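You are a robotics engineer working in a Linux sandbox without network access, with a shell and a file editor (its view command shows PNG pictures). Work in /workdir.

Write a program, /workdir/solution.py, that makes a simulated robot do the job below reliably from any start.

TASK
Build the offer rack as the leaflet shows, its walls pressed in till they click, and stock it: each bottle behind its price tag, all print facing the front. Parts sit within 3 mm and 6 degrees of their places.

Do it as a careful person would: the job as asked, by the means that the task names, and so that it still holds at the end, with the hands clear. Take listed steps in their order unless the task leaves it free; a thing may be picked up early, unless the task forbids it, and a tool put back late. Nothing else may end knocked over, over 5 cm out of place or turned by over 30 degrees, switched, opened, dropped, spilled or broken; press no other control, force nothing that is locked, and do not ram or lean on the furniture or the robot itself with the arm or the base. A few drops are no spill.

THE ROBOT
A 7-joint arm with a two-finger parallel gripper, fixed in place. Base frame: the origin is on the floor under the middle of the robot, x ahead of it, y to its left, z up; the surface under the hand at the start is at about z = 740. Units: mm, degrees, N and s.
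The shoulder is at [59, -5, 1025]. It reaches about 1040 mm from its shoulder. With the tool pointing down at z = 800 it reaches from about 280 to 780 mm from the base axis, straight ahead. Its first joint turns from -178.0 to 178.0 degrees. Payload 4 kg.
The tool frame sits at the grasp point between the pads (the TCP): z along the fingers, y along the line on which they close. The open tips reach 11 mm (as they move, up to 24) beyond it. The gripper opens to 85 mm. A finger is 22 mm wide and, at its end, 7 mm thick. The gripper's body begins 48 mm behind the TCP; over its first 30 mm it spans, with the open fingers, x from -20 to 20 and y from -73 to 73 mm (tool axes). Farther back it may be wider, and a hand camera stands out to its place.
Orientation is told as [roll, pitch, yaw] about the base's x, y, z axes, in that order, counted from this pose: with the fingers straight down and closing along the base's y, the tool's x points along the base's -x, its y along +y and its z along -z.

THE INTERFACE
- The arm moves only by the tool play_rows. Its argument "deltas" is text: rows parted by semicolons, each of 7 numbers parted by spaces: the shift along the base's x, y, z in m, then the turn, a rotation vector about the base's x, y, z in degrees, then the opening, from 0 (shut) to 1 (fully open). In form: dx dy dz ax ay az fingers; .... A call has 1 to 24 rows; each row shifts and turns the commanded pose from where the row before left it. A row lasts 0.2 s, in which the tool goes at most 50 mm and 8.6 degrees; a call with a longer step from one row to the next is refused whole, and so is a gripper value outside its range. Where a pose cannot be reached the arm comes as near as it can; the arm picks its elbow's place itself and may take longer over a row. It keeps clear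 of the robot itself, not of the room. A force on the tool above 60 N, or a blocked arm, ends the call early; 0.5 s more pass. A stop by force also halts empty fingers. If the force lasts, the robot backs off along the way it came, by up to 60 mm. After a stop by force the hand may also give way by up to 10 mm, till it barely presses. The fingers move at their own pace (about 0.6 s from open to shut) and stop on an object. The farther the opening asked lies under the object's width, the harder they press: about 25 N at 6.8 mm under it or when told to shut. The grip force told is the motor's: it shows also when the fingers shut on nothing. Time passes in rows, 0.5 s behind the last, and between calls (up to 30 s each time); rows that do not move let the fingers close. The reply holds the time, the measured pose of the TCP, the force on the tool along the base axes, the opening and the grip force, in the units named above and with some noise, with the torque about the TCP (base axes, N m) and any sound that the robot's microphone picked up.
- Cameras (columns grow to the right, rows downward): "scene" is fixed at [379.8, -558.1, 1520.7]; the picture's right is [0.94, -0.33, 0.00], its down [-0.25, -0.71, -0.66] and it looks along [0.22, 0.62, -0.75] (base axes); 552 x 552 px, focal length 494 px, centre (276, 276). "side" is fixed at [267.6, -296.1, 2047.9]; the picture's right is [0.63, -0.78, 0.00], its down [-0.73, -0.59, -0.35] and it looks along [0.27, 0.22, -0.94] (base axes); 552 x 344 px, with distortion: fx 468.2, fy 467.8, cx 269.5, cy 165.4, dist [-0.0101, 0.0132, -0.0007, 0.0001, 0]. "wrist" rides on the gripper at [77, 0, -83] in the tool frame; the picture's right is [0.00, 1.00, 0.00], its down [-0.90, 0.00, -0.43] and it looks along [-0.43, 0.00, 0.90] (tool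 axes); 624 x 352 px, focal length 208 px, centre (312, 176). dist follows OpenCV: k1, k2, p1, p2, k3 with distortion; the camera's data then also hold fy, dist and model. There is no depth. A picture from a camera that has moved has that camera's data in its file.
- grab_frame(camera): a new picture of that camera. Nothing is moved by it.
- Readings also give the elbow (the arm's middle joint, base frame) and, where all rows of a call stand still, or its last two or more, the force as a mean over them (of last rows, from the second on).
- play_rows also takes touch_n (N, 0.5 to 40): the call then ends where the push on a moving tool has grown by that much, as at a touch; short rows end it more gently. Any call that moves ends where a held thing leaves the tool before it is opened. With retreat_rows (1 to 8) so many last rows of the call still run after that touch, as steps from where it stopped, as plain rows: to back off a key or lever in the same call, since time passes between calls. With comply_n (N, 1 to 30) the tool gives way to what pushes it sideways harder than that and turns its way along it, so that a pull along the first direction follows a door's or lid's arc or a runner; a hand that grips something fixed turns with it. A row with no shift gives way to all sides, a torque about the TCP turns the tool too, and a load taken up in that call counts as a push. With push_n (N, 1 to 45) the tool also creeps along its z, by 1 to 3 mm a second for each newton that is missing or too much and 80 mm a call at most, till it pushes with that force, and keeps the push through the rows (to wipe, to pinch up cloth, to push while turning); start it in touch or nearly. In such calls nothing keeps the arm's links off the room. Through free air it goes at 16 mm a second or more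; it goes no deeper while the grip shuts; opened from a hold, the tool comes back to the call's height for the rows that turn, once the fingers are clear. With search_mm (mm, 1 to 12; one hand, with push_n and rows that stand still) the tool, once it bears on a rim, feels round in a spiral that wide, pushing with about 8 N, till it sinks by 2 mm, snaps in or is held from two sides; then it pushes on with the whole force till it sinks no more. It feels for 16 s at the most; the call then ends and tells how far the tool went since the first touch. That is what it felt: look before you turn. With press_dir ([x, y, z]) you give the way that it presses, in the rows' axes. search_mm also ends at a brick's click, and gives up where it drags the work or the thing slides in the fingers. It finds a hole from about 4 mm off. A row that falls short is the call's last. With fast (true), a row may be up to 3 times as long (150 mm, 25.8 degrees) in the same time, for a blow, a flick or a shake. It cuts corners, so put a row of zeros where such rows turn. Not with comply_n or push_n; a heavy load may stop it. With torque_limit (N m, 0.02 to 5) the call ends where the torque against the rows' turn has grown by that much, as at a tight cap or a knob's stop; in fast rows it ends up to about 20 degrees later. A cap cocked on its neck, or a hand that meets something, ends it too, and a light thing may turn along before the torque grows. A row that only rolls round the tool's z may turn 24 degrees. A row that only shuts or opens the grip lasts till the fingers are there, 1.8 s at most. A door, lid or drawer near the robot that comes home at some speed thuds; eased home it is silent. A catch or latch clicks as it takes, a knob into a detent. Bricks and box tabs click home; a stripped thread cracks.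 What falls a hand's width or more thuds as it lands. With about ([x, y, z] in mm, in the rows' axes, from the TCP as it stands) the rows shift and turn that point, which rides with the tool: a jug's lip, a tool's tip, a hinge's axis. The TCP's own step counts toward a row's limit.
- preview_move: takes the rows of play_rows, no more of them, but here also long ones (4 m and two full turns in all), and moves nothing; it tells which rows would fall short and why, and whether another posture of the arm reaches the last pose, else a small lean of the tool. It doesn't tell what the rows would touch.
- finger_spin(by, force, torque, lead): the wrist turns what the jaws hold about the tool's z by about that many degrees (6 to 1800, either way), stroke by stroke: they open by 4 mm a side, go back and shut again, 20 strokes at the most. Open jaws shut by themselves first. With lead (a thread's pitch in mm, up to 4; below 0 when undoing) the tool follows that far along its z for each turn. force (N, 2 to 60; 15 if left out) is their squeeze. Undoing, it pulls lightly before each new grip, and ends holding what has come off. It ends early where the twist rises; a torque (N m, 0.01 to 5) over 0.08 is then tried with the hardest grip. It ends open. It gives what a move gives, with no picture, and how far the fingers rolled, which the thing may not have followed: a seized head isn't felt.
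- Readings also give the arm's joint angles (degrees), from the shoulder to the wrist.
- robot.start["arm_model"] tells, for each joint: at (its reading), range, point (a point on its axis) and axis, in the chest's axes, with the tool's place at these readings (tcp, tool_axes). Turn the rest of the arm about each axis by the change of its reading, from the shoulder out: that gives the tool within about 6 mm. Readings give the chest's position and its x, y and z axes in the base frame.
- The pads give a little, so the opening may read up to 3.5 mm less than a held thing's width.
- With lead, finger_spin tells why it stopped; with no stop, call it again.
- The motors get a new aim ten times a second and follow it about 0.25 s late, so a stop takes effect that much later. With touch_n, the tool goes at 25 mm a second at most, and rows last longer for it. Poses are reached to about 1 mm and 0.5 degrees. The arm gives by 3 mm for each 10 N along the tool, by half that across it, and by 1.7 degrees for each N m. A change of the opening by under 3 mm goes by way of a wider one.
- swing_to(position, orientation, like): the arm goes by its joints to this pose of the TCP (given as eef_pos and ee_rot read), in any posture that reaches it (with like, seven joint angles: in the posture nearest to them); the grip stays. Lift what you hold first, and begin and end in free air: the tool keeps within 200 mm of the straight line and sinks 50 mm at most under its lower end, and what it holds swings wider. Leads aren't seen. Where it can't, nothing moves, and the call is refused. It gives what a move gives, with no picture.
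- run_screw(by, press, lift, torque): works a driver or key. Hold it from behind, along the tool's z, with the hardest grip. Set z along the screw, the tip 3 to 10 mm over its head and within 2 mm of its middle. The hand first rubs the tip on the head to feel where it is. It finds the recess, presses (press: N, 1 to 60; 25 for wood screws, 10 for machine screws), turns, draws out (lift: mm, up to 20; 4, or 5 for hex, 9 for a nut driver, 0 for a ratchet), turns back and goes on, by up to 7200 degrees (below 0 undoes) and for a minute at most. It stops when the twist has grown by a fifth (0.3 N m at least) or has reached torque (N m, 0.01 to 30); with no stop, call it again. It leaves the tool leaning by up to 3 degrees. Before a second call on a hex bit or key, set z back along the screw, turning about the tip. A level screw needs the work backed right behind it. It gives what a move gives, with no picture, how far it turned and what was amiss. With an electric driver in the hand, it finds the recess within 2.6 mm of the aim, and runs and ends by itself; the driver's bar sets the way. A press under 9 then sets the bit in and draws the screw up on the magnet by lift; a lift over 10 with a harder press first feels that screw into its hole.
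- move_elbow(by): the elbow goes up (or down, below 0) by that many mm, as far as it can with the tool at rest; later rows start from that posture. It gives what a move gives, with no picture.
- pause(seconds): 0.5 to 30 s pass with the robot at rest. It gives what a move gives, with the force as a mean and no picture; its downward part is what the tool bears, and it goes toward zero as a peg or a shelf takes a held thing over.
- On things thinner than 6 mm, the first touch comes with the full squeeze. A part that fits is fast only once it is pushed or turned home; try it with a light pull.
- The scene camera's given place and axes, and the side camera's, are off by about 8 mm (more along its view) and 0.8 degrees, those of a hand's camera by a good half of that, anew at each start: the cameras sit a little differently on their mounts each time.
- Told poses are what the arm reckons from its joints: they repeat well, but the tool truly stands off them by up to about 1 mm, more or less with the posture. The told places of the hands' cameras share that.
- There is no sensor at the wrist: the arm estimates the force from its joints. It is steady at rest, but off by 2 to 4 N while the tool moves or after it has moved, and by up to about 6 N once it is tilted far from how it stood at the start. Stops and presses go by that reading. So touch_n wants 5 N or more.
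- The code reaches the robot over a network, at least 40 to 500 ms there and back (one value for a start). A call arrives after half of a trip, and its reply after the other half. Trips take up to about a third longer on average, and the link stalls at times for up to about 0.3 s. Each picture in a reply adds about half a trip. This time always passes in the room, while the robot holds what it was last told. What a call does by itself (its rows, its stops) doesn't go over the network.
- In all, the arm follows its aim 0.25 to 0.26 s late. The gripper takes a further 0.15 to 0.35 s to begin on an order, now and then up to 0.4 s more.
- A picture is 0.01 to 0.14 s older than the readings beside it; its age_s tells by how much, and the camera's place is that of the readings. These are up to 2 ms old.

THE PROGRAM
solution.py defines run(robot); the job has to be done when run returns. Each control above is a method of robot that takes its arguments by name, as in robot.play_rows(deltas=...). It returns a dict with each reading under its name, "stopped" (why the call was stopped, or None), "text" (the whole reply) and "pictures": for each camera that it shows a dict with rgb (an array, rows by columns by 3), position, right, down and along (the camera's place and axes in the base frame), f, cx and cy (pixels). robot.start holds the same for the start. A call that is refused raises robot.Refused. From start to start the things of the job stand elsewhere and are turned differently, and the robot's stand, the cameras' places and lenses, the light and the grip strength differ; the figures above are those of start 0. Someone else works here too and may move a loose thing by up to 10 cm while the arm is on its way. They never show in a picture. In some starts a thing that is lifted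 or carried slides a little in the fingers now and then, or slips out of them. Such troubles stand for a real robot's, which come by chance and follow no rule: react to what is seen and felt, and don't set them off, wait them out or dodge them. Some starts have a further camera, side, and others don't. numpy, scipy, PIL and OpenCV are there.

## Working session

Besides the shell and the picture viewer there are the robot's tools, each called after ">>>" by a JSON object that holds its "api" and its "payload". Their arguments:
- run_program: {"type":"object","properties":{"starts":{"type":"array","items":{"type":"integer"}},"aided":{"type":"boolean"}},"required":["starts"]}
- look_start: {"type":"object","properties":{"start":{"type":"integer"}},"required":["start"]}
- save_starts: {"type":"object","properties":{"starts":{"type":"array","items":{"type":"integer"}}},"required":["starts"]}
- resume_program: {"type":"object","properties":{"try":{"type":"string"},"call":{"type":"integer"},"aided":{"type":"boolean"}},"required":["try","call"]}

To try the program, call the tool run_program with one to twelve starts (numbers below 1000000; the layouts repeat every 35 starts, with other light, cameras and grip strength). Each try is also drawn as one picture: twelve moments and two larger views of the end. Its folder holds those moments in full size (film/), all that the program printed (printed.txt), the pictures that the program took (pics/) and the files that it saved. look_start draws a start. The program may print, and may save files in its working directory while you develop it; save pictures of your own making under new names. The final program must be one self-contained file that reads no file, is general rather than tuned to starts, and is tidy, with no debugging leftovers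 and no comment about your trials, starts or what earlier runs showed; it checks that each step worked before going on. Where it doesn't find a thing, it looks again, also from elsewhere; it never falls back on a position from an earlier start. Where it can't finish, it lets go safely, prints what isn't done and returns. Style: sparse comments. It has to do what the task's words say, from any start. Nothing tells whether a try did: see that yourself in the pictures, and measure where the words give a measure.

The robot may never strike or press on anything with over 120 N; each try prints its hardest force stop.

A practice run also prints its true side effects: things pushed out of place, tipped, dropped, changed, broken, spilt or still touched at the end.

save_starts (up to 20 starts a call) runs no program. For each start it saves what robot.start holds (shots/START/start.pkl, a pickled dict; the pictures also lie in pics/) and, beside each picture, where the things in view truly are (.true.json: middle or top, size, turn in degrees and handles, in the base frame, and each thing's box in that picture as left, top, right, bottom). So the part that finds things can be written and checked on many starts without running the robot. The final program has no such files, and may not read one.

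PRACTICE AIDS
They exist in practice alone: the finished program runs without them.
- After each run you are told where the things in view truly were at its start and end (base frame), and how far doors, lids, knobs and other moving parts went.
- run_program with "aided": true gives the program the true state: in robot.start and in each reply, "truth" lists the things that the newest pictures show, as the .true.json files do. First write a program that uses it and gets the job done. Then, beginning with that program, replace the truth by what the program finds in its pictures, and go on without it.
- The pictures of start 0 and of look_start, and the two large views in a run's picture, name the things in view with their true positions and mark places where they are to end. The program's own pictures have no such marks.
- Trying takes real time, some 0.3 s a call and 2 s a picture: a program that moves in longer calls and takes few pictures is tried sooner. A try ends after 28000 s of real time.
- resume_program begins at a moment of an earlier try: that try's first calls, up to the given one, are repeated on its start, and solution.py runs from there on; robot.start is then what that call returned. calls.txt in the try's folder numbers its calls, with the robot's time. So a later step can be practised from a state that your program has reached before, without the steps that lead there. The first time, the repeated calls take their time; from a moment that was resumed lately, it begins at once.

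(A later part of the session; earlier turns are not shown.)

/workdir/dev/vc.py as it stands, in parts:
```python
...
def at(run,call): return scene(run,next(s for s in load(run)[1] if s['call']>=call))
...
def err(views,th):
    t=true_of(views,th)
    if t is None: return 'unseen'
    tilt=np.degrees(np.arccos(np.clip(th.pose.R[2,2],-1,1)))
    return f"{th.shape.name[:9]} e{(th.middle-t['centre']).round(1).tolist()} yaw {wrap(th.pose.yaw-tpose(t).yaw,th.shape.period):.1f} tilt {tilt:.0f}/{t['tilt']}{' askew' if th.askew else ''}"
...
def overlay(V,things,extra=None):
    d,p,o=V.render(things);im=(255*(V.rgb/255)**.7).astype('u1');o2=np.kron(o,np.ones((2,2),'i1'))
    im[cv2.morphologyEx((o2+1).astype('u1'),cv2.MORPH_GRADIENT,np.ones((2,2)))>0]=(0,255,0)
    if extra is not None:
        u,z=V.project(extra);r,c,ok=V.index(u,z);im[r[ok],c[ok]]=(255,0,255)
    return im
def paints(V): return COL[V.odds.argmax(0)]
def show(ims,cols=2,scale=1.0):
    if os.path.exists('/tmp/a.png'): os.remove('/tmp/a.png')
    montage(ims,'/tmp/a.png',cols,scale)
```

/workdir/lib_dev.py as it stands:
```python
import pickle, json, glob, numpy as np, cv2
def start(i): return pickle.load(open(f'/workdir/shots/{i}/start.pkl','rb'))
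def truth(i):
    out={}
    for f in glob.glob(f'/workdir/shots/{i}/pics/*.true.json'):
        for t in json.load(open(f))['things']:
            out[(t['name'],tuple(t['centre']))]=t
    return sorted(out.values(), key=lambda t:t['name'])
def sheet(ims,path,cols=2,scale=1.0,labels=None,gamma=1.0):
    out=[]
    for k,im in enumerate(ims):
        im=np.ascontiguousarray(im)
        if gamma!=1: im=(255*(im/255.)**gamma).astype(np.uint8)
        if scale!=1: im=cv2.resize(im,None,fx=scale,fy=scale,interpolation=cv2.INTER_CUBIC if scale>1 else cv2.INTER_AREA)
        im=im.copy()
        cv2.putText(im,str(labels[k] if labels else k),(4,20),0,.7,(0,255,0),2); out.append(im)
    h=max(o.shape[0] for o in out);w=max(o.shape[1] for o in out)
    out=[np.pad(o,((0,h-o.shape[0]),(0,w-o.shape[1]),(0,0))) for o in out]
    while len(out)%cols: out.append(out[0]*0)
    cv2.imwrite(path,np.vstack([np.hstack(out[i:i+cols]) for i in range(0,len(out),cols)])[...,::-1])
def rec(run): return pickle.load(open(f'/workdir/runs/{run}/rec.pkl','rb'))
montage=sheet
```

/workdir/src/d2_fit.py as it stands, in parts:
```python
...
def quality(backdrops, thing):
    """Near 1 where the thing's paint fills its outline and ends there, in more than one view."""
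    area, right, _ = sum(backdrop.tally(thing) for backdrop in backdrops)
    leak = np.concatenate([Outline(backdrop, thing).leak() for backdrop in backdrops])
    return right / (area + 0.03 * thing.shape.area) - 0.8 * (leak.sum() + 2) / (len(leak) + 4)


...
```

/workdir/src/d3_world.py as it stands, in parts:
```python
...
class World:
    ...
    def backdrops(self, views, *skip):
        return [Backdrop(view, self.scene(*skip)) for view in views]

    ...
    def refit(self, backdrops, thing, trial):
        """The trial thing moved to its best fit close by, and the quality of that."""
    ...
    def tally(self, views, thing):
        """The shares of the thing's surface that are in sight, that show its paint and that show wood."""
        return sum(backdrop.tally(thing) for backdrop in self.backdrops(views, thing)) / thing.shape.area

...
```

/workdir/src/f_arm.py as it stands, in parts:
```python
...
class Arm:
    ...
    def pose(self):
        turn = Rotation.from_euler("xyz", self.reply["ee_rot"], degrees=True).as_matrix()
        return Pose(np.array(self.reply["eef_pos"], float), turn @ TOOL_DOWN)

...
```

```bash
cd /workdir && cat src/e_plan.py
```

```text
# ---------------------------------------------------------------- planning

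HOVER = 42.0
FOOT_GAP = 24.0
JOINT_SWEEP = np.array([1, 1, 0.7, 0.7, 0.4, 0.4, 0.2])
DRAWN_IN = (13, 0, 88, 0, 79)
EASY_REACH = 560.0
HOPELESS = 40.0
COST, FIRST = attrgetter("cost"), itemgetter(0)


def strain(tool, gap, obstacles, lift=HOVER):
    """How hard it is for the hand to come down to this pose (inf: it cannot)."""
    cost, _ = posture(tool, tool.raised(lift))
    if not np.isfinite(cost) or hand_bottom(tool, gap) < TABLE + 5 or hand_bottom(tool, gap, 3) < TABLE + 16:
        return np.inf
    fingers, body = hand_clearance(tool, gap, obstacles), hand_clearance(tool, gap, obstacles, first=2)
    if fingers < 1 or body < 4:
        return np.inf
    return cost + 4 * max(0, 1 - fingers / 9) ** 2 + 12 * max(0, 1 - body / 24) ** 2


def backed(tool, by):
    return tool.shifted(-by * tool.R[:, 2])


def nearby(points, pose, radius=420):
    return points[np.hypot(*(points[:, :2] - pose.p[:2]).T) < radius]


@dataclass(frozen=True, eq=False)
class Pick:
    cost: float
    hold: Pose = None
    entry: Pose = None
    closing: Pose = None
    gap: float = 0.0
    by_foot: bool = False


@dataclass(frozen=True, eq=False)
class Move:
    cost: float
    pick: Pick = None
    goal: Pose = None
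    pedestal: Thing = None
    place: Pose = None
    nudge: bool = False
    stroke: np.ndarray = None


def tipped(pivot, angle):
    R = rot(0, angle)
    return Pose(pivot - R @ pivot, R)


def plan_pick(part, hold, obstacles):
    """A plate out of upright reach is met with a leaning hand and tipped into line with it."""
    shape, tool = part.shape, part.pose @ hold
    best = Pick(strain(tool, shape.open_gap, obstacles), hold, tool, tool, shape.open_gap)
    if best.cost > 4:
        narrow = Pick(strain(tool, shape.release_gap + 2, obstacles) + 2, hold, tool, tool, shape.release_gap + 2)
        best = min(best, narrow, key=COST)
    if best.cost <= 4 or isinstance(shape, Bottle) or not part.upright or abs(part.pose.p[2] - TABLE) > 5:
        return best
    toward = np.sign(part.pose.local(SHOULDER)[1])
    pinch = (shape.height - shape.bite / 2) * UP
    for lean in (10, 18, 26, 34, 42, -10, -18):
        cost = 2.5 + (lean / 17) ** 2
        if cost >= best.cost:
            continue
        angle = -toward * lean
        entry = part.pose @ tipped(pinch, angle) @ hold
        gap = shape.thick + 15 + shape.bite * np.tan(np.radians(abs(lean)))
        cost += strain(entry, gap, obstacles)
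        edge = np.array([0, -np.sign(angle) * shape.foot[1] / 2, 0])
        for pivot, extra in ((edge, 0), (pinch, 2)):
            if cost + extra < best.cost:
                leaning = part.pose @ tipped(pivot, angle)
                closing = leaning @ hold
                room = cKDTree(obstacles).query(leaning.apply(shape.skin))[0].min()
                if room > 9 and np.isfinite(strain(closing, gap, obstacles)):
                    best = Pick(cost + extra, hold, entry, closing, gap)
    return best


def best_move(shape, part, goals, at_start, at_goal):
    """The cheapest direct move; with no part or no goals, only the other end counts."""
    best = Move(np.inf)
    for hold, cost in holds(shape):
        if cost >= best.cost:
            break
        goal = None
        if goals:
            strains = [strain(goal @ hold, shape.release_gap, at_goal, shape.lift) for goal in goals]
            cost, goal = cost + min(strains), goals[np.argmin(strains)]
        if cost < best.cost:
            pick = plan_pick(part, hold, at_start) if part else Pick(0, hold)
            if cost + pick.cost < best.cost:
                best = Move(cost + pick.cost, pick, goal)
    return best


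def picks(world, part):
    """The ways in which a part can be taken where it is, easiest first."""
    near, options = nearby(world.obstacles(part), part.pose), []
    for hold, cost in holds(part.shape):
        if (part.pose @ hold).R[2, 2] < -0.4:
            pick = plan_pick(part, hold, near)
            options.append(replace(pick, cost=cost + pick.cost))
    for hold, cost in part.shape.foot_holds() if isinstance(part.shape, Plate) else ():
        tool = part.pose @ hold
        if tool.R[2, 2] < -0.5:
            options.append(Pick(cost + strain(tool.raised(4), FOOT_GAP, near), hold, tool, tool, FOOT_GAP, True))
    return sorted((pick for pick in options if np.isfinite(pick.cost)), key=COST)


def free_spots(world, part):
    """Bare places on the table with room for the part, some way apart, easiest to reach first."""
    spots = world.bare_table(part.shape.radius + 6)
    spots = spots[cKDTree(world.obstacles(part)[:, :2]).query(spots)[0] > part.shape.radius + 12]
    spots = spots[np.argsort(abs(np.hypot(*spots.T) - EASY_REACH) + 0.6 * np.hypot(*(spots - part.pose.p[:2]).T))]
    while len(spots):
        yield spots[0]
        spots = spots[np.hypot(*(spots - spots[0]).T) > 45]


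def rest_for(world, part, hold, then=None, drawback=lambda spot: 0):
    """The cost and pose of standing a part in this hold on the table, to be taken by the hold `then`."""
    shape, obstacles, best = part.shape, world.obstacles(part), (np.inf, None)
    spots = ((drawback(spot), spot) for spot in free_spots(world, part))
    for k, (extra, spot) in enumerate(islice((option for option in spots if np.isfinite(option[0])), 35)):
        near = nearby(obstacles, flat(*spot, 0))
        for rest in (flat(*spot, yaw) for yaw in range(0, 360, 20)):
            cost = extra + strain(rest @ hold, shape.open_gap, near)
            if then and cost < best[0]:
                cost += strain(rest @ then, shape.open_gap, near)
            if cost < best[0] and world.in_working_space(backed(rest @ hold, HAND).p):
                best = cost, rest
        if best[0] < 0.4 * (k + 1):
            break
    return best


def perch(world, part, hold, bottle, spot):
    """The cost and pose of standing a plate that is held by its foot on the cap of a bottle at this spot."""
    near, best = nearby(world.obstacles(part, bottle), flat(*spot, 0)), (np.inf, None)
    above_cap = cKDTree(near[near[:, 2] > TABLE + Bottle.height + 3])
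    x = hold.apply(tip_reach(FOOT) * UP)[0]
    for yaw in range(0, 360, 10):
        rest = flat(*spot, yaw, TABLE + Bottle.height) @ flat(np.sign(x) * BESIDE_CAP - x, 0, 0, 0)
        level = rest @ hold
        cost = posture(level, level.raised(30), backed(level, 40))[0]
        if cost < best[0] and world.in_working_space(backed(level, HAND).p):
            room = min(hand_clearance(level, FOOT_GAP, near), hand_clearance(backed(level, 40), FOOT_GAP, near),
                       above_cap.query(rest.apply(part.shape.skin))[0].min())
            cost += 12 * max(0, 1 - room / 24) ** 2
            if room > 5 and cost < best[0]:
                best = cost, rest
    return best


def plan_standing(world, part, then=None, **options):
    """Stand a part on bare table. A lying plate is held by its foot, so it goes onto a cap, with room for a level hand."""
    best, tilts = Move(np.inf), set()
    for pick in picks(world, part):
        tilt = round(pick.hold.R[2, 0], 1)
        if pick.by_foot and pick.cost < best.cost:
            for bottle in world.pedestals:
                cost, rest = perch(world, part, pick.hold, bottle, bottle.pose.p[:2])
                best = min(best, Move(pick.cost + cost, pick, rest, bottle), key=COST)
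        elif pick.cost < best.cost and tilt not in tilts and len(tilts) < 5:
            tilts.add(tilt)
            cost, rest = rest_for(world, part, pick.hold, then, **options)
            best = min(best, Move(pick.cost + cost, pick, rest), key=COST)
    return best


def pulls(world, part):
    """Shifts that crowd a lying part no more than it is, those into the open first. Crosswise, a bottle rolls a little way."""
    skin, obstacles, rolls = part.skin[::2], world.obstacles(part), isinstance(part.shape, Bottle)
    level = (obstacles[:, 2] > skin[:, 2].min() + 3) & (obstacles[:, 2] < skin[:, 2].max() + 14)
    others, table = cKDTree(obstacles[level, :2]), cKDTree(world.bare_table(20))
    crowd, off_table = (others.query(skin[:, :2])[0] < 7).sum(), table.query(part.middle[:2])[0]
    options = []
    for heading in range(0, 360, 90 if rolls else 20):
        across = rolls and heading % 180 > 0
        for distance in range(10, 21 if across else 250, 10):
            shift = rot(2, bearing(part.pose.R[:, 2]) + heading) @ (distance, 0, 0)
            gaps, middle = others.query((skin + shift)[:, :2])[0], (part.middle + shift)[:2]
            if (gaps < 7).sum() > 1.2 * crowd or table.query(middle)[0] > max(off_table, 10):
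                break
            if distance % (20 if across else 40) == 0:
                cost = distance / 80 + abs(np.hypot(*middle) - EASY_REACH) / 70 - min(gaps.min(), 60) / 20
                options.append((cost, shift, across))
    return [option[1:] for option in sorted(options, key=FIRST)]


def presses(part):
    """Poses in which the shut fingertips hover just over a lying part, each with a measure of how poor it is."""
    shape = part.shape
    spots = product((0, -0.5, 0.5) if shape.clicks else (0,), (0.5, 0.3, 0.7))
    for (x, z), lean, heading, roll in product(spots, (0, 22, 42), range(0, 360, 45), (0, 90, 180, 270)):
        if lean or not roll:
            R = rot(2, bearing(part.pose.R[:, 2]) + heading) @ rot(1, lean) @ rot(2, roll) @ TOOL_DOWN
            top = part.pose.apply(np.array([x * shape.radius, 0, z * shape.height])) + (shape.width / 2 + 10) * UP
            tool = Pose(top - tip_reach(0) * R[:, 2], R)
            yield tool.raised(top[2] - hand_bottom(tool, 0)), (lean / 25) ** 2 + abs(x) + 3 * abs(z - 0.5)


def plan_drag(world, part):
    """Pull a lying part along under the shut fingertips, if possible to where it is easily taken."""
    here, near, best = part.pose, nearby(world.obstacles(part), part.pose, 600), Move(np.inf)
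    tools = sorted(((cost + strain(tool, 0, near), tool) for tool, cost in presses(part)), key=FIRST)
    tools = [option for option in tools[:30] if np.isfinite(option[0])]
    for rank, (shift, rolls) in enumerate(pulls(world, part)[:16] if tools else ()):
        if rank / 2 + tools[0][0] >= best.cost:
            break
        lead, stroke = -shift / 2 * rolls, shift * (1 + rolls)
        cost, tool = min(((cost + sum(strain(tool.shifted(lead + share * stroke), 0, near) for share in (0.3, 0.6, 1))
                           + posture(tool.shifted(lead), tool.shifted(lead + stroke))[0], tool) for cost, tool in tools), key=FIRST)
        part.pose = here.shifted(shift)
        cost = (cost + rank) / 2 + min([pick.cost for pick in picks(world, part)] + [HOPELESS])
        best = min(best, Move(cost, Pick(0, entry=tool.shifted(lead)), part.pose, stroke=stroke), key=COST)
        part.pose = here
    return best


def plan_move(world, part, place):
    """Straight to the place, or first to where it can be taken in a better hold."""
    shape, obstacles = part.shape, world.obstacles(part)
    almost = world.place_near(part, 13, 20)
    goals = [world.plinth.pose @ way for way in ([almost] if almost else ways(shape, place))]
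    at_start, at_goal = nearby(obstacles, part.pose), nearby(obstacles, goals[0])
    if part.upright or almost:
        move = best_move(shape, part, goals, at_start, at_goal)
        move = replace(move, place=move.goal and world.plinth.pose.inverse() @ move.goal, nudge=bool(almost))
        if move.cost < 6 or almost and move.pick:
            return move
    put = best_move(shape, None, goals, None, at_goal)
    stand = plan_standing(world, part, put.pick and put.pick.hold)
    if part.upright:
        return min(move, replace(stand, cost=stand.cost + put.cost + 5), key=COST)
    if min((pick.cost for pick in picks(world, part)), default=np.inf) < 9:
        return stand
    drag = plan_drag(world, part)
    return drag if drag.cost + 4 < stand.cost else stand


def clearings(world, part):
    """Other things whose move may let the hand get on with this part, each with the planner of that move."""
    outline = cKDTree(part.skin[:, :2])

    def gap(thing):
        return outline.query(thing.skin[:, :2])[0].min()

    def crowding(spot):
        return 0 if outline.query(spot)[0] > 175 else np.inf

    for pick in [pick for pick in picks(world, part) if pick.by_foot][:1]:
        for bottle in world.pedestals:
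            yield bottle, partial(plan_standing, world, bottle,
                                  drawback=lambda spot: crowding(spot) + perch(world, part, pick.hold, bottle, spot)[0])
    for thing in sorted(world.loose, key=gap):
        if thing is not part and gap(thing) < 110:
            yield thing, partial(plan_standing, world, thing, drawback=crowding) if thing.upright else partial(plan_drag, world, thing)


def placing_costs(world, plinth):
    """How hard each step is with the plinth at this pose."""
    around = nearby(world.obstacles(world.plinth, *world.seated), plinth)
    rack = plinth.apply(PLINTH.skin)
    for shape, place in STEPS:
        if not world.part_at(place):
            yield best_move(shape, None, ways(shape, plinth @ place), None, np.vstack([around, rack])).cost
        rack = np.vstack([rack, (plinth @ place).apply(shape.skin)])


def plinth_holds(world):
    """Holds with one fingertip in the middle pocket and one in a side pocket, or on a wall."""
    if not world.seated:
        for x, flip, tilt in product((-29.5, 29.5), (90, 270), (0, 10, -10)):
            R = rot(0, tilt) @ rot(2, flip) @ TOOL_DOWN
            tip = np.array([x, 7.5, PLINTH_TOP - 6.5 + 11 * abs(R[1, 2])])
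            yield Pose(tip - tip_reach(46) * R[:, 2], R), 51.5, 46, (tilt / 10) ** 2
    for wall in world.seated:
        if wall.shape in (FENCE, DIVIDER):
            for hold, cost in holds(wall.shape)[:30]:
                yield wall.place @ hold, wall.shape.open_gap, wall.shape.thick, cost


def plan_shift(world):
    """(hold, gap, width, pose) to slide the plinth to if some place is beyond reach, else None."""
    here = world.plinth.pose
    if max(placing_costs(world, here), default=0) < 11:
        return None
    obstacles = world.obstacles(world.plinth, *world.seated)
    tree, table = cKDTree(obstacles[:, :2]), cKDTree(world.bare_table(4))
    room = min(14.0, tree.query(here.apply(PLINTH.skin)[:, :2])[0].min() - 1)
    inward = bearing(SHOULDER - here.p)
    grips = list(plinth_holds(world))
    for reach in (44, 75, 110):
        best = (np.inf, None)
        for heading, turn in product((0, 35, -35, 65, -65), (0, 22, -22)):
            step = np.r_[rot(2, inward + heading) @ (reach, 0, 0), 0, 0, turn]
            way = np.vstack([here.stepped(step * t).apply(PLINTH.skin)[:, :2] for t in (0.3, 0.6, 1)])
            there = here.stepped(step)
            outline = there.apply(PLINTH.skin)
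            fresh = box_distance_each(here.local(outline)) > 15
            if tree.query(way)[0].min() < room or table.query(outline[fresh, :2])[0].max(initial=0) > 18:
                continue
            grip_cost, grip = min(
                ((cost + strain(here @ hold, gap, obstacles) + strain(there @ hold, gap, obstacles),
                  (hold, gap, width)) for hold, gap, width, cost in grips),
                key=FIRST, default=(np.inf, None))
            total = grip_cost + abs(turn) / 8
            for cost in placing_costs(world, there):
                total += cost if cost < 11 else np.inf
                if total >= best[0]:
                    break
            if total < best[0]:
                best = (total, grip + (there,))
        if best[1]:
            return best[1]
    return None


def box_distance_each(points):
    return np.hypot(*np.maximum(abs(points[:, :2]) - np.divide(PLINTH.size, 2), 0).T)


def sight(tool, points, normals, blockers):
    """How well the wrist camera sees each of these points of a surface."""
    camera = tool @ CAMERA
    x, y, depth = camera.local(points).T
    clear = (abs(x) < 1.3 * depth) & (-0.75 * depth < y) & (y < 0.08 * depth)
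    for thing in blockers:
        eye = thing.pose.local(camera.p)
        rays = thing.pose.local(points) - eye
        for solid in thing.shape.solids:
            clear &= solid.hit(eye, rays) > 0.98
    return clear * np.maximum(dot(normals, unit(camera.p - points)), 0) * np.minimum(200 / depth, 1.1) ** 2


def viewpoints(world, thing, near):
    """Free poses, if possible like the pose `near`, of which each adds most to what is seen of the thing."""
    shape, obstacles = thing.shape, nearby(world.obstacles(), thing.pose, 600)
    points, areas, paints = (part[:150] for part in shape.patches)
    weights = np.ones(len(points))
    if isinstance(shape, Bottle) and world.over_rack(thing.middle):
        weights += 6 * (paints == shape.colour) * (points[:, 2] < 55) * (points[:, 1] < -14)
    points, normals = thing.pose.apply(points), unit(areas) @ thing.pose.R.T
    blockers = [other for other in world.others(thing) if np.linalg.norm(other.middle - thing.middle) < 170 + other.shape.radius]
    q_near = posture(near)[1][0]
    outward = rot(2, bearing(thing.middle))
    level = rot(2, bearing(-near.R[:, 0])) @ TOOL_DOWN
    leans = [outward @ rot(1, lean) @ outward.T for lean in (0, -22, 18)]
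    turns = [near.R] + [lean @ rot(2, turn) @ level for lean in leans for turn in range(0, 360, 45)]
    offsets = (35, 75, 110), (35, -75, 110), (25, 120, 90), (25, -120, 90), (35, 0, 120), (-15, 60, 130), (-15, -60, 130)
    options = []
    for R, offset, further in product(turns, offsets, (0, 65)):
        tool = Pose(thing.middle - R @ np.add(offset, (0, 0, further + max(0, shape.height / 2 - 35))), R)
        q, cost = postures(tool)
        options.append(((cost + abs(q - q_near) @ JOINT_SWEEP / 25).min(), tool))
    options.sort(key=FIRST)
    free = ((cost, tool) for cost, tool in options if cost < 16 and hand_bottom(tool, 85) > TABLE + 50
            and hand_clearance(tool, 85, obstacles) > 22)
    options = [(cost, tool, sight(tool, points, normals, blockers)) for cost, tool in islice(free, 120)]
    seen = np.zeros(len(points))
    while options:
        gains = [np.average(np.sqrt(seen + more), weights=weights) - 0.022 * cost for cost, _, more in options]
        _, tool, more = options[np.argmax(gains)]
        seen += more
        options = [option for option in options if np.linalg.norm((option[1] @ CAMERA).p - (tool @ CAMERA).p) > 70]
        yield tool


class Route:
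    """Finds a clear way for the hand and what it holds."""

    def __init__(self, obstacles, gap, load=None):
        self.obstacles, self.gap = obstacles, gap
        self.tree = cKDTree(obstacles)
        self.load = np.zeros((0, 3)) if load is None else load[::3]

    def bottom(self, tool):
        return tool.apply(self.load)[:, 2].min(initial=hand_bottom(tool, self.gap))

    def clearance(self, tool):
        load = self.tree.query(tool.apply(self.load), distance_upper_bound=60)[0].min(initial=60)
        return min(load, hand_clearance(tool, self.gap, self.obstacles), self.bottom(tool) - TABLE)

    def clear(self, tools, margin):
        """The margin holds throughout, save where an end of the way is itself tighter."""
        run = np.cumsum([0] + [np.linalg.norm(a.p - b.p) for a, b in zip(tools, tools[1:])])
        need = np.minimum(0.6 * self.clearance(tools[0]) + 0.15 * np.maximum(run - 40, 0), margin)
        need = np.minimum(0.6 * self.clearance(tools[-1]) + 0.15 * np.maximum(run[-1] - run - 40, 0), need)
        coarse_first = sorted(range(len(tools)), key=lambda k: -(k & -k))
        return all(self.clearance(tools[k]) >= need[k] for k in coarse_first)

    def line_clear(self, a, b, margin=12):
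        step = a.step_to(b)
        samples = int(np.linalg.norm(step[:3]) / 12 + np.linalg.norm(step[3:]) / 5) + 2
        return self.clear([a.stepped(step * t) for t in np.linspace(0, 1, samples)], margin)

    def exits(self, tool):
        """Ways from this pose into open air, shortest first; each is a list of poses."""
        frame = 38 * rot(2, bearing(tool.p - SHOULDER))
        tight, limit = min(14.0, 0.85 * self.clearance(tool)), np.nan_to_num(posture(tool)[0], posinf=8) + 7
        lean = np.cross(tool.R[:, 2], -UP)
        order = count()
        queue, seen = [(0.0, next(order), (0, 0, 0, 0), [])], set()
        while queue and len(seen) < 900:
            cost, _, cell, way = heappop(queue)
            if cell in seen:
                continue
            pose = tool.stepped(np.r_[frame @ cell[:3], 8 * cell[3] * unit(lean)])
            if way and (posture(*way[1:][-1:], pose)[0] > limit or self.clearance(pose) < tight):
                seen.add(cell)
                continue
            if way and not self.line_clear(way[-1], pose):
                continue
            seen.add(cell)
            way = way + [pose]
            if self.bottom(pose) > TABLE + 108 and self.clearance(pose) > 16:
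                yield way
            for step in product((-1, 0, 1), (-1, 0, 1), (0, 1), range(1 + (8 * cell[3] + 5 < tool.lean))):
                length = np.hypot(*step[:2]) + 0.35 * step[2] + 1.5 * step[3]
                heappush(queue, (cost + length, next(order), tuple(np.add(cell, step)), way))

    def shortened(self, way):
        far = next((k for k in range(len(way) - 1, 1, -1) if self.line_clear(way[0], way[k])), 1)
        return way[:1] + (self.shortened(way[far:]) if len(way) > 1 else [])

    def lifts(self, tools, shifts):
        """By how much each tool, at each shift, must rise to pass over all. Near the way's ends less margin will do."""
        top = np.zeros(GROUND.shape[:2], np.float32)
        np.maximum.at(top, cells_under(self.obstacles), self.obstacles[:, 2])
        discs = (cv2.getStructuringElement(cv2.MORPH_ELLIPSE, (2 * n + 1,) * 2) for n in (1, 2, 3, 4))
        floors = np.array([cv2.dilate(top, disc) + len(disc) * CELL / 2 for disc in discs]).clip(TABLE + HOVER - SAG)
        ends = [(end.p, 0.8 * self.clearance(end)) for end in (tools[0], tools[-1])]
        body = np.vstack([self.load, hand_points(self.gap)])
        for tool in tools:
            margin = np.min([tight + 0.15 * np.hypot(*(tool.p + shifts - p)[:, :2].T) for p, tight in ends], 0)
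            points = tool.apply(body) + shifts[:, None]
            grade = np.clip(margin // CELL - 1, 0, 3).astype(int)[:, None]
            yield (floors[(grade, *cells_under(points))] - points[..., 2]).max(1)

    def skim(self, spine, table, awkward):
        """The risk and the poses of a way beside this one that keeps low, round things rather than over them."""
        start, goal = spine[0], spine[-1]
        shifts = np.arange(-6, 7)[:, None] * 26 * unit(np.cross(UP, goal.p - start.p))
        first, last = (0, 6), (len(spine) - 1, 6)
        lifts = np.array(list(self.lifts(spine, shifts)))
        lifts[first] = lifts[last] = 0
        limit = min(max(awkward(start), awkward(goal)), 12) + 5
        queue, ways = [(0.0, first, None)], {None: []}
        while queue and last not in ways:
            cost, cell, before = heappop(queue)
            if cell in ways:
                continue
            pose = spine[cell[0]].shifted(shifts[cell[1]]).raised(lifts[cell])
            way = ways[before] + [pose]
            z = max(pose.p[2] for pose in way[-2:])
            if any(awkward(pose.raised(z - pose.p[2]) if z > pose.p[2] + 2 else pose) > limit for pose in way[-2:]):
                continue
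            ways[cell] = way
            edge = table.inland(pose.apply(self.load.mean(0)))
            risk = (self.bottom(pose) - TABLE + SAG) / HOVER + np.clip(90 - edge, 0, 120) / 25
            for step in (1, -1), (1, 0), (1, 1), (0, -1), (0, 1):
                to = cell[0] + step[0], cell[1] + step[1]
                if to[0] < len(spine) and 0 <= to[1] < len(shifts):
                    climb = abs(spine[to[0]].p[2] + lifts[to] - pose.p[2])
                    heappush(queue, (cost + risk * np.hypot(*step) + climb / 12, to, cell))
        if last in ways:
            heights = maximum_filter1d([pose.p[2] for pose in ways[last]], 3)
            way = [start, *(pose.raised(z - pose.p[2]) for pose, z in zip(ways[last], heights)), goal]
            if all(awkward(b) < limit + 3 and self.line_clear(a, b) for a, b in pairwise(way)):
                return cost, way[1:]
        return np.inf, None

    def carry(self, start, q_start, goal, q_goal, table):
        """A low way for a held part, with the wrist turning early or late; or None."""
        def awkward(pose):
            """Rows leave the elbow to the robot, so the way must suit it upright."""
            return postures(pose)[1][len(SWIVELS) * (q_start[5] < 0)]

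        spines = []
        for share in (0.05, 0.45, 0.9):
            turned = np.r_[(q_start + share * (q_goal - q_start))[:6], q_goal[6]]
            qs = *sweep(q_start, turned)[1:], *sweep(turned, q_goal)[1:-1]
            spines.append([start, *(forward(q)[0] for q in qs), goal])
        return min((self.skim(spine, table, awkward) for spine in spines), key=FIRST)[1]

    def swing_clear(self, qa, qb):
        tools = [forward(q)[0] for q in sweep(qa, qb)]
        return min(map(self.bottom, tools)) > TABLE + 100 and self.clear(tools, 32)

    def find(self, start, q_start, goal, q_goal):
        """(poses to rise by, joint angles to swing through, poses to come down by), as low as is safe."""
        outs, ins = self.exits(start), self.exits(goal)
        out, into = next(outs, None), next(ins, None)
        for height in (0, 140, 175, 210, 245, 280):
            while out and self.bottom(out[-1]) < TABLE + height:
                out = next(outs, None)
            while into and self.bottom(into[-1]) < TABLE + height:
                into = next(ins, None)
            if not out or not into:
                break
            path = [nearest_posture(out[-1], q_start), nearest_posture(into[-1], q_goal)]
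            if self.swing_clear(*path):
                return self.shortened(out), path, self.shortened(into)[::-1]
        ends = [self.draw_in(start, q_start), self.draw_in(goal, q_goal)]
        if None in ends or not self.swing_clear(ends[0][2], ends[1][2]):
            return None
        return ends[0][0], [*ends[0][1:], *ends[1][:0:-1]], ends[1][0][::-1]

    def draw_in(self, tool, like):
        """A way out and on to a posture high up near the robot."""
        for way in islice(self.exits(tool), 150):
            q = nearest_posture(way[-1], like)
            hub = np.r_[q[0], DRAWN_IN, q[6]]
            if self.swing_clear(q, hub):
                return self.shortened(way), q, hub
        return None


def sweep(qa, qb):
    return np.linspace(qa, qb, int(abs(qb - qa) @ JOINT_SWEEP / 2.5) + 3)


def nearest_posture(tool, like):
    q, cost = postures(tool)
    return q[np.argmin(abs(q - like).sum(1) + np.where(np.isfinite(cost), cost, 1e4))]
```

```bash
cd /workdir && cat src/f_arm.py src/c_kin.py; cat > /tmp/v.py <<'E'
exec(open('/workdir/dev/vc.py').read())
w,views,th,held=at('017_start132',138)
print([(t.shape.name,t.pose.p.round().tolist(),t.askew) for t in w.things])
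show([overlay(v,w.things) for v in views],2,1.3)
for t in views[0].truth: print(t['name'],t['centre'],t['yaw'],t['tilt'])
E
python3 /tmp/v.py
```

```text
# ---------------------------------------------------------------- arm control

SAG = 14.0


class Mishap(Exception):
    """A step did not go as planned; it may be tried again."""


class Arm:
    def __init__(self, robot):
        self.robot, self.reply = robot, robot.start
        self.aim, self.gap = self.pose, 85.0
        self.part = self.hold = self.width = self.origin = None
        self.clicked = False

    @property
    def pose(self):
        turn = Rotation.from_euler("xyz", self.reply["ee_rot"], degrees=True).as_matrix()
        return Pose(np.array(self.reply["eef_pos"], float), turn @ TOOL_DOWN)

    @property
    def joints(self):
        return np.array(self.reply["joint angles"], float)

    @property
    def opening(self):
        return float(self.reply["finger_gap"])

    def holding(self, width):
        return max(1.2, width - 6) < self.opening < width + 3

    def note(self, reply):
        self.reply, part = reply, self.part
        self.clicked |= any(word in str(reply.get("heard", "")) for word in ("snap", "click"))
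        if reply["stopped"]:
            self.aim = self.pose
        if part:
            part.pose = self.pose @ self.hold.inverse()
            if not self.holding(self.width):
                self.part = None
                part.pose = self.origin if part.pose.near(self.origin, HOVER + 10, 10) else flat(*part.pose.p[:2], part.pose.yaw)
                raise Mishap(f"the {part.shape.name} slipped out of the fingers")

    def rows(self, steps, **options):
        text = ";".join(" ".join(f"{v:.6f}" for v in (*step[:3] / 1000, *step[3:], self.gap / 85)) for step in steps)
        self.note(self.robot.play_rows(deltas=text, **options))
        return self.reply["stopped"]

    def still(self, rows=1, **options):
        return self.rows([np.zeros(6)] * rows, **options)

    def grip(self, gap):
        if abs(gap - self.gap) >= 3:
            self.gap = gap
            self.still()

    def follow(self, way, pace=36, **options):
        """Straight from pose to pose; returns why the arm stopped early, if it did."""
        steps = []
        for a, b in pairwise([self.aim, *way]):
            step = a.step_to(b)
            rows = int(max(np.linalg.norm(step[:3]) / pace, np.linalg.norm(step[3:]) / min(pace, 8))) + 1
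            steps += [step / rows] * rows
        for k in range(0, len(steps), 24):
            self.aim = reduce(Pose.stepped, steps[k:k + 24], self.aim)
            if self.rows(steps[k:k + 24], **options) or not self.near(self.aim, 12, 6):
                self.aim = self.pose
                return self.reply["stopped"] or "fell short"
        return None

    def slide(self, goal, pace=36, **options):
        return self.follow([goal], pace, **options)

    def near(self, goal, distance=2.0, angle=1.2):
        return self.pose.near(goal, distance, angle)

    def go(self, goal, pace=36):
        """Straight to the goal through free air."""
        for _ in range(3):
            stopped = self.slide(goal, pace)
            if self.near(goal):
                return
            self.aim = self.pose
            if stopped and np.linalg.norm(self.reply["force"]) > 15:
                break
        if not self.near(goal, 6, 4):
            raise Mishap("the arm fell short of its pose")

    def approach(self, goal, stages, force, away=UP):
        """Feel the way to the goal, making up for the arm's own error at each stage; returns how far off it ends."""
        error = np.zeros(3)
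        for distance in stages:
            if distance < (self.pose.p - goal.p) @ away - 2:
                if self.slide(goal.shifted(distance * away - error), 4, touch_n=force):
                    break
                error = self.pose.p - self.aim.p
                error = np.clip(error - away * (error @ away), -1.5, 1.5)
        return (self.pose.p - goal.p) @ away

    def press(self, force, **options):
        stopped = self.still(5, push_n=force, press_dir=[0, 0, -1], **options)
        self.aim = self.pose
        return stopped or ""

    def resists_pull(self):
        return bool(self.slide(self.aim.raised(6), 2, touch_n=8))

    def withdraw(self, by, away=UP):
        self.slide(self.aim.shifted(by * away), 14)
        self.aim = self.aim if self.near(self.aim) else self.pose

    def jump(self, goal, like):
        reply = self.robot.swing_to(position=goal.p.tolist(), orientation=roll_pitch_yaw(goal.R @ TOOL_DOWN), like=like.tolist())
        self.aim = goal
        self.note(reply)

    def swing(self, qa, qb, goal=None, depth=0):
        """By the joints from qa to qb, in shorter hops where the robot refuses a long one."""
        goal = goal or forward(qb)[0]
        try:
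            self.jump(goal, qb)
        except self.robot.Refused:
            if depth == 3:
                self.go(goal)
            else:
                self.swing(qa, (qa + qb) / 2, None, depth + 1)
                self.swing((qa + qb) / 2, qb, goal, depth + 1)

    def route(self, obstacles):
        """Leaves room for a held part to sag in the fingers."""
        if not self.part:
            return Route(obstacles, min(85.0, self.opening))
        skin = self.part.shape.skin
        return Route(obstacles, self.opening, self.hold.local(np.vstack([skin, skin[skin[:, 2] < 12] - SAG * UP])))

    def travel(self, goal, world, then=None):
        """To any pose by a clear way, in a posture that also suits the pose `then`."""
        cost, qs = posture(goal, then or goal)
        if not np.isfinite(cost):
            cost, qs = posture(goal)
        if not np.isfinite(cost):
            raise Mishap("a pose is out of reach")
        route = self.route(world.obstacles(self.part))
        step = self.aim.step_to(goal)
        if (abs(qs[0] - self.joints).max() < 32 and np.linalg.norm(step[:2]) < 170
                and route.line_clear(self.aim, goal)):
            return self.go(goal)
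        way = self.part and route.carry(self.aim, self.joints, goal, qs[0], world.table.shape)
        if way:
            if not self.follow(way) and self.near(goal, 6, 4):
                return None
            self.aim = self.pose
        way = route.find(self.aim, self.joints, goal, qs[0])
        if way is None:
            raise Mishap("no clear way was found")
        out, path, into = way
        for pose in out[1:]:
            self.go(pose)
        for k in range(1, len(path)):
            self.swing(path[k - 1], path[k], into[0] if k == len(path) - 1 else None)
        for pose in into:
            if not self.near(pose):
                self.go(pose)

# ---------------------------------------------------------------- arm and hand model

SHOULDER = np.array([60.0, 0.0, 1024.7])
UPPER_ARM, FOREARM, HAND = 420.8, 314.4, 309.5
CAMERA = Pose(np.array([77.0, 0, -83]), rot(1, -25.5) @ rot(2, 90))
JOINT_LIMITS = np.array([175, 126, 175, 145, 175, 117, 175.0])
JOINT_COMFORT = np.array([20, 20, 20, 8, 20, 14, 20.0])
SWIVELS = np.array([0, 12, -12, 25, -25, 38, -38, 52, -52, 66, -66.0])


def forward(q):
    """Tool pose and elbow place at the joint angles q."""
    upper = rot(2, q[0]) @ rot(1, q[1])
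    fore = upper @ rot(2, -q[2]) @ rot(1, q[3])
    tool = fore @ rot(2, -q[4]) @ rot(1, q[5]) @ rot(2, 180 - q[6])
    elbow = SHOULDER + UPPER_ARM * upper[:, 2]
    return Pose(elbow + FOREARM * fore[:, 2] + HAND * tool[:, 2], tool), elbow


@lru_cache(maxsize=256)
def postures(pose):
    """Joint angles for each elbow swivel and wrist side, and how awkward they are (inf: out of range)."""
    reach = pose.p - HAND * pose.R[:, 2] - SHOULDER
    span = np.linalg.norm(reach)
    if not 200 < span < UPPER_ARM + FOREARM - 4:
        return np.zeros((2 * len(SWIVELS), 7)), np.full(2 * len(SWIVELS), np.inf)
    line = reach / span
    side = unit(np.cross(UP, line))
    along = (span ** 2 + UPPER_ARM ** 2 - FOREARM ** 2) / (2 * span)
    a = np.radians(SWIVELS)[:, None]
    elbow = along * line + np.sqrt(UPPER_ARM ** 2 - along ** 2) * (np.cos(a) * np.cross(line, side) + np.sin(a) * side)

    def aim(v):
        return np.degrees([np.arctan2(v[:, 1], v[:, 0]), np.arccos(np.clip(unit(v)[:, 2], -1, 1))])

    q1, q2 = aim(elbow)
    frame = rot(2, q1) @ rot(1, q2)
    q3, q4 = aim(np.einsum("nij,ni->nj", frame, reach - elbow))
    frame = frame @ rot(2, q3) @ rot(1, q4)
    q5, q6 = aim(pose.R[:, 2] @ frame)
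    frame = frame @ rot(2, q5) @ rot(1, q6)
    q7, _ = aim(pose.R[:, 0] @ frame)
    q = np.r_[np.c_[q1, q2, -q3, q4, -q5, q6, wrap(180 - q7)], np.c_[q1, q2, -q3, q4, wrap(180 - q5), -q6, wrap(-q7)]]
    room, bend = JOINT_LIMITS - abs(q), abs(q[:, 5])
    cost = (np.tile(SWIVELS, 2) / 45) ** 2 + 4 * (np.maximum(0, 1 - room / JOINT_COMFORT) ** 2).sum(1)
    cost += 4 * np.maximum(0, 1 - bend / 30) ** 2 + 4 * np.maximum(0, 1 - q[:, 3] / 35) ** 2
    cost += (q[:, 4] / 120) ** 4 + 1.5 * (q[:, 5] < 0)
    return q, np.where((room.min(1) > 3) & (bend > 8), cost, np.inf)


def posture(*poses):
    """One elbow place that serves all the poses: (awkwardness, joint angles for each)."""
    qs, costs = map(np.array, zip(*map(postures, poses)))
    cost = costs.max(0)
    cost[abs(np.diff(qs, axis=0)).max((0, 2), initial=0) > 60] = np.inf
    best = cost.argmin()
    return cost[best], qs[:, best]


def tip_reach(gap):
    return 24 - 57.15 * (1 - np.sqrt(1 - ((gap / 2 - 5) / 57.15) ** 2))


def hand_boxes(gap):
    """Boxes (low corner, high corner) in the tool frame; y stands for both sides."""
    tip, g = tip_reach(gap), gap / 2
    return np.array([
        [(-11, g, tip - 38), (11, g + 13, tip)],
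        [(-15, g, tip - 52), (15, g + 30, tip - 38)],
        [(-20, 6, -58), (20, min(g + 43, 74), tip - 50)],
        [(-20, 0, -95), (20, 74, -58)],
        [(-20, 0, -105), (20, 43, -48)],
        [(-38, 0, -270), (38, 38, -103)],
        [(-59, 0, -123), (-30, 20, -84)],
        [(35, 0, -128), (102, 17, -83)],
        [(30, 0, -170), (82, 47, -143)],
        [(-48, 0, -355), (48, 48, -262)],
    ])


def hand_points(gap):
    half = np.vstack([np.array(list(product(*(np.linspace(a, b, int((b - a) / 16) + 2) for a, b in zip(*corners)))))
                      for corners in hand_boxes(gap)])
    return np.vstack([half, half * (1, -1, 1)])


def box_distance(boxes, points):
    outside = np.maximum(np.maximum(boxes[:, :1] - points, points - boxes[:, 1:]), 0)
    return np.sqrt((outside ** 2).sum(2).min(initial=1e6))


def hand_clearance(tool, gap, points, first=0):
    """Least distance from the hand to the points; far ones count as 60 mm."""
    p = tool.local(points)
    p[:, 1] = abs(p[:, 1])
    near = (p[:, 1] < 135) & (abs(p[:, 0] - 20) < 145) & (p[:, 2] < 85)
    return min(60.0, box_distance(hand_boxes(gap)[first:], p[near]))


def hand_bottom(tool, gap, first=0):
    boxes, up = hand_boxes(gap)[first:], tool.R[2]
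    lowest = np.minimum(boxes[:, 0] * up, boxes[:, 1] * up)
    lowest[:, 1] = -boxes[:, 1, 1] * abs(up[1])
    return tool.p[2] + lowest.sum(1).min()

[('plinth', [396.0, 179.0, 740.0], False), ('header board', [427.0, 235.0, 752.0], False), ('leaflet', [631.0, 111.0, 740.0], np.False_), ('leaflet', [726.0, -467.0, 740.0], np.False_), ('lutein bottle', [556.0, 26.0, 740.0], np.False_), ('lutein bottle', [482.0, -66.0, 740.0], np.False_), ('iron bottle', [391.0, 23.0, 740.0], np.False_), ('iron bottle', [572.0, -55.0, 740.0], np.False_), ('front fence', [482.0, -65.0, 825.0], False), ('divider', [489.0, 453.0, 740.0], np.False_), ('divider', [328.0, 384.0, 740.0], np.False_), ('divider', [459.0, 339.0, 740.0], np.False_), ('lutein price tag', [314.0, -18.0, 740.0], np.False_), ('iron price tag', [409.0, -60.0, 740.0], np.False_)]
rack plinth [396.0, 179.0, 751.0] -30.0 0
brown price tag [409.0, -61.0, 758.0] -66.0 0
small iron bottle [391.0, 21.0, 782.0] -76.0 0
small iron bottle [572.0, -56.0, 782.0] -122.0 0
purple price tag [314.0, -19.0, 758.0] 88.0 0
small lutein bottle [481.0, -66.0, 782.0] -139.0 0
small lutein bottle [556.0, 25.0, 782.0] -163.0 0
grey divider [460.0, 339.0, 768.0] -79.0 0
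grey divider [329.0, 382.0, 768.0] -80.0 0
grey divider [489.0, 452.0, 768.0] -123.0 0
blue front fence [481.0, -63.0, 847.0] 150.0 0
red header board [427.0, 233.0, 846.0] -30.0 0
leaflet [729.0, 105.0, 873.0] -93.0 0
```

View /tmp/a.png

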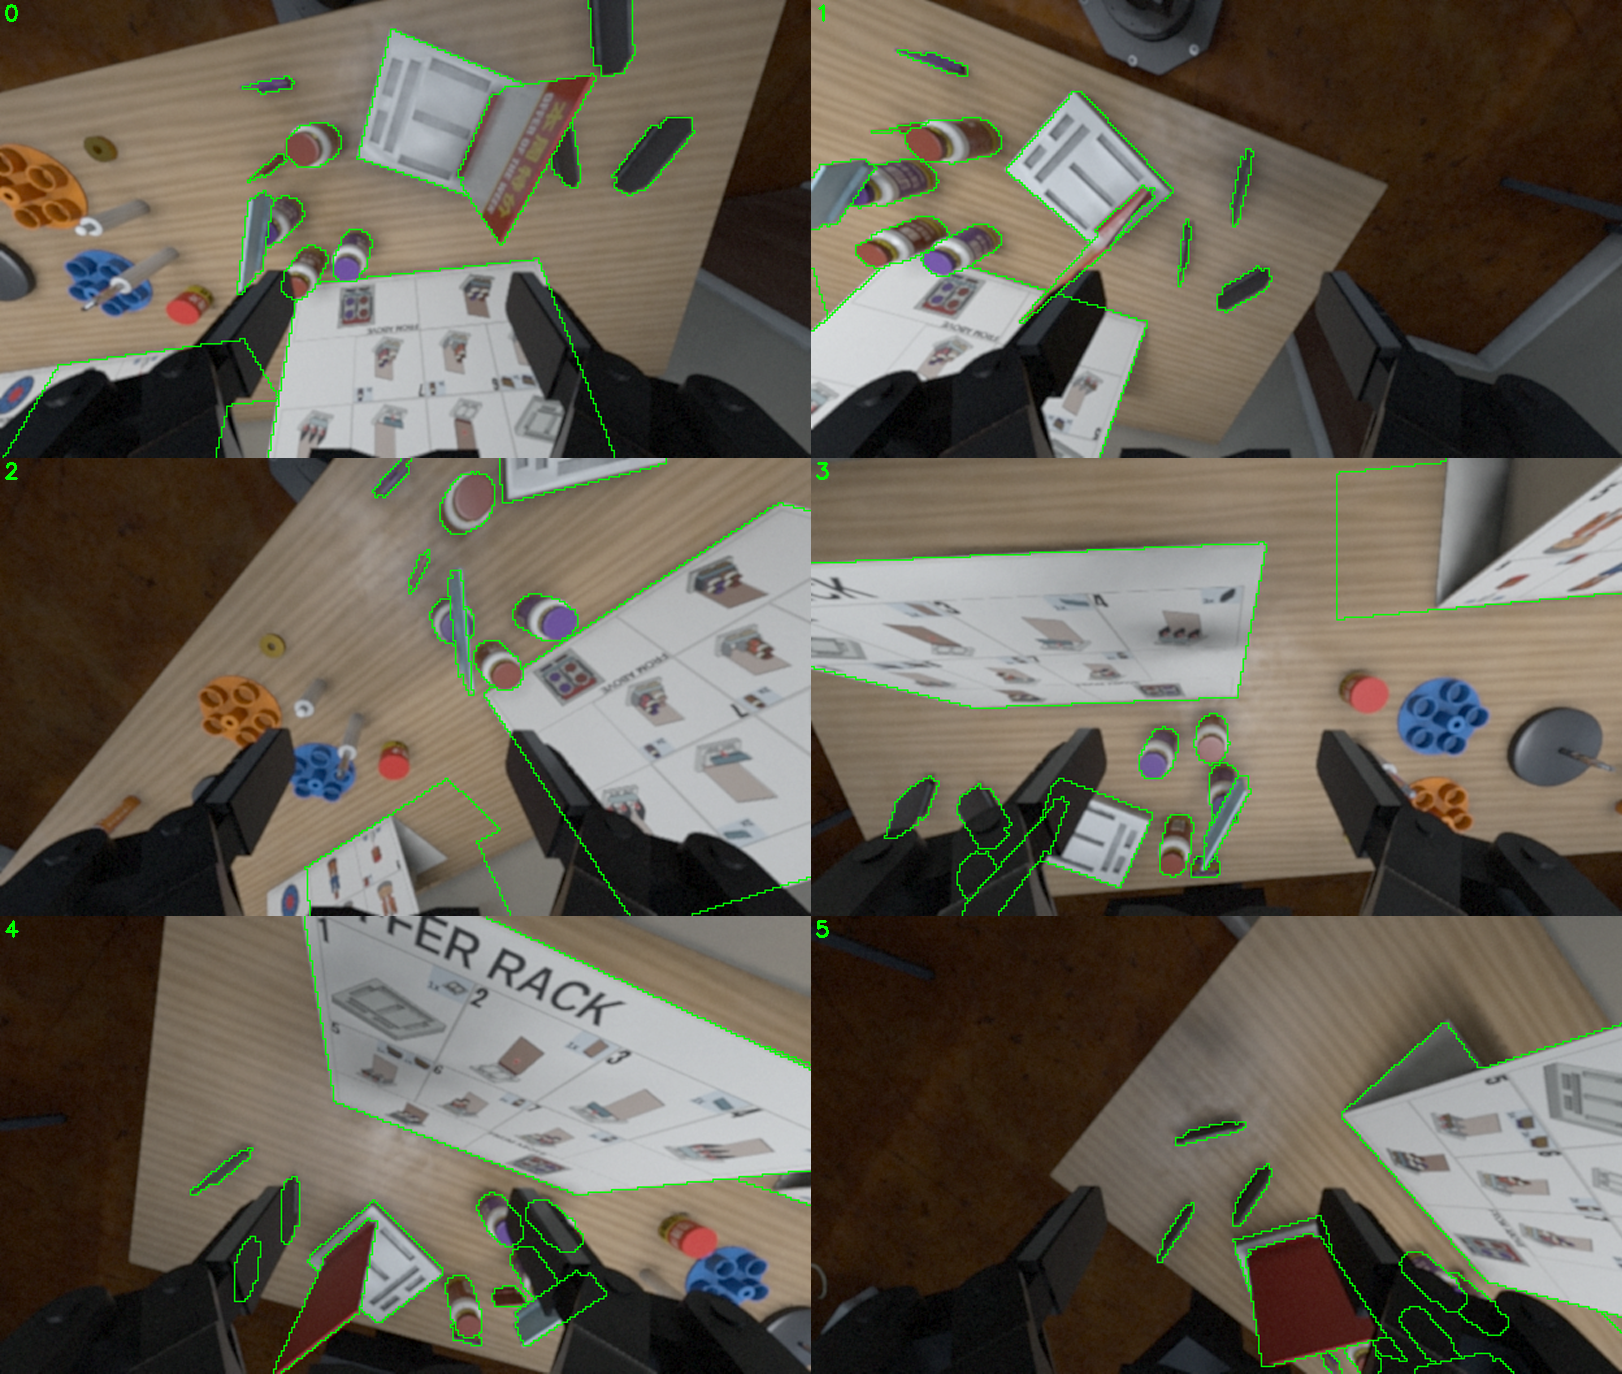

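```bash
cd /workdir && cat > /tmp/v.py <<'E'
exec(open('/workdir/dev/vc.py').read())
w,views,th,held=at('017_start132',138)
for t in w.loose:
    b=w.backdrops(views,t)
    q0=quality(b,t); tl=w.tally(views,t)
    t2=replace(t); 
    q1,f=w.refit(b,t,t2)
    print(t.shape.name,round(q0,2),round(q1,2),tl,err(views,f))
show([np.hstack([overlay(v,[])[60:260,150:450],paints(v)[60:260,150:450]]) for v in views[:5]]+[np.hstack([overlay(views[1],[])[60:260,0:300],paints(views[1])[60:260,0:300]])],2,1.4)
E
python3 /tmp/v.py
```

```text
lutein bottle 0.64 0.64 [0.9  0.62 0.08] lutein bo e[-0.3, 1.1, 0.5] yaw -7.5 tilt 0/0
lutein bottle 0.45 0.44 [0.53 0.27 0.05] lutein bo e[-0.3, 0.7, 0.5] yaw 0.0 tilt 0/0
iron bottle 0.64 0.64 [0.52 0.37 0.07] iron bott e[0.0, 1.4, 0.5] yaw 1.2 tilt 0/0
iron bottle 0.57 0.58 [0.69 0.45 0.09] iron bott e[-0.3, 1.0, 0.5] yaw 1.5 tilt 0/0
front fence 0.6 0.72 [0.63 0.5  0.01] front fen e[-0.3, 0.7, 0.0] yaw 0.0 tilt 0/0
divider 0.81 0.81 [0.86 0.74 0.06] divider e[0.1, 0.7, -0.0] yaw -1.0 tilt 0/0
divider 0.79 0.79 [0.45 0.39 0.04] divider e[-0.7, 1.3, 0.0] yaw -0.0 tilt 0/0
divider 0.73 0.73 [0.43 0.34 0.05] divider e[-1.4, -0.0, -0.0] yaw 1.2 tilt 0/0
lutein price tag 0.63 0.62 [0.71 0.49 0.04] lutein pr e[-0.2, 1.0, 0.0] yaw 1.0 tilt 0/0
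iron price tag 0.57 0.58 [0.33 0.21 0.07] iron pric e[-0.0, 1.4, 0.0] yaw 1.0 tilt 0/0
```

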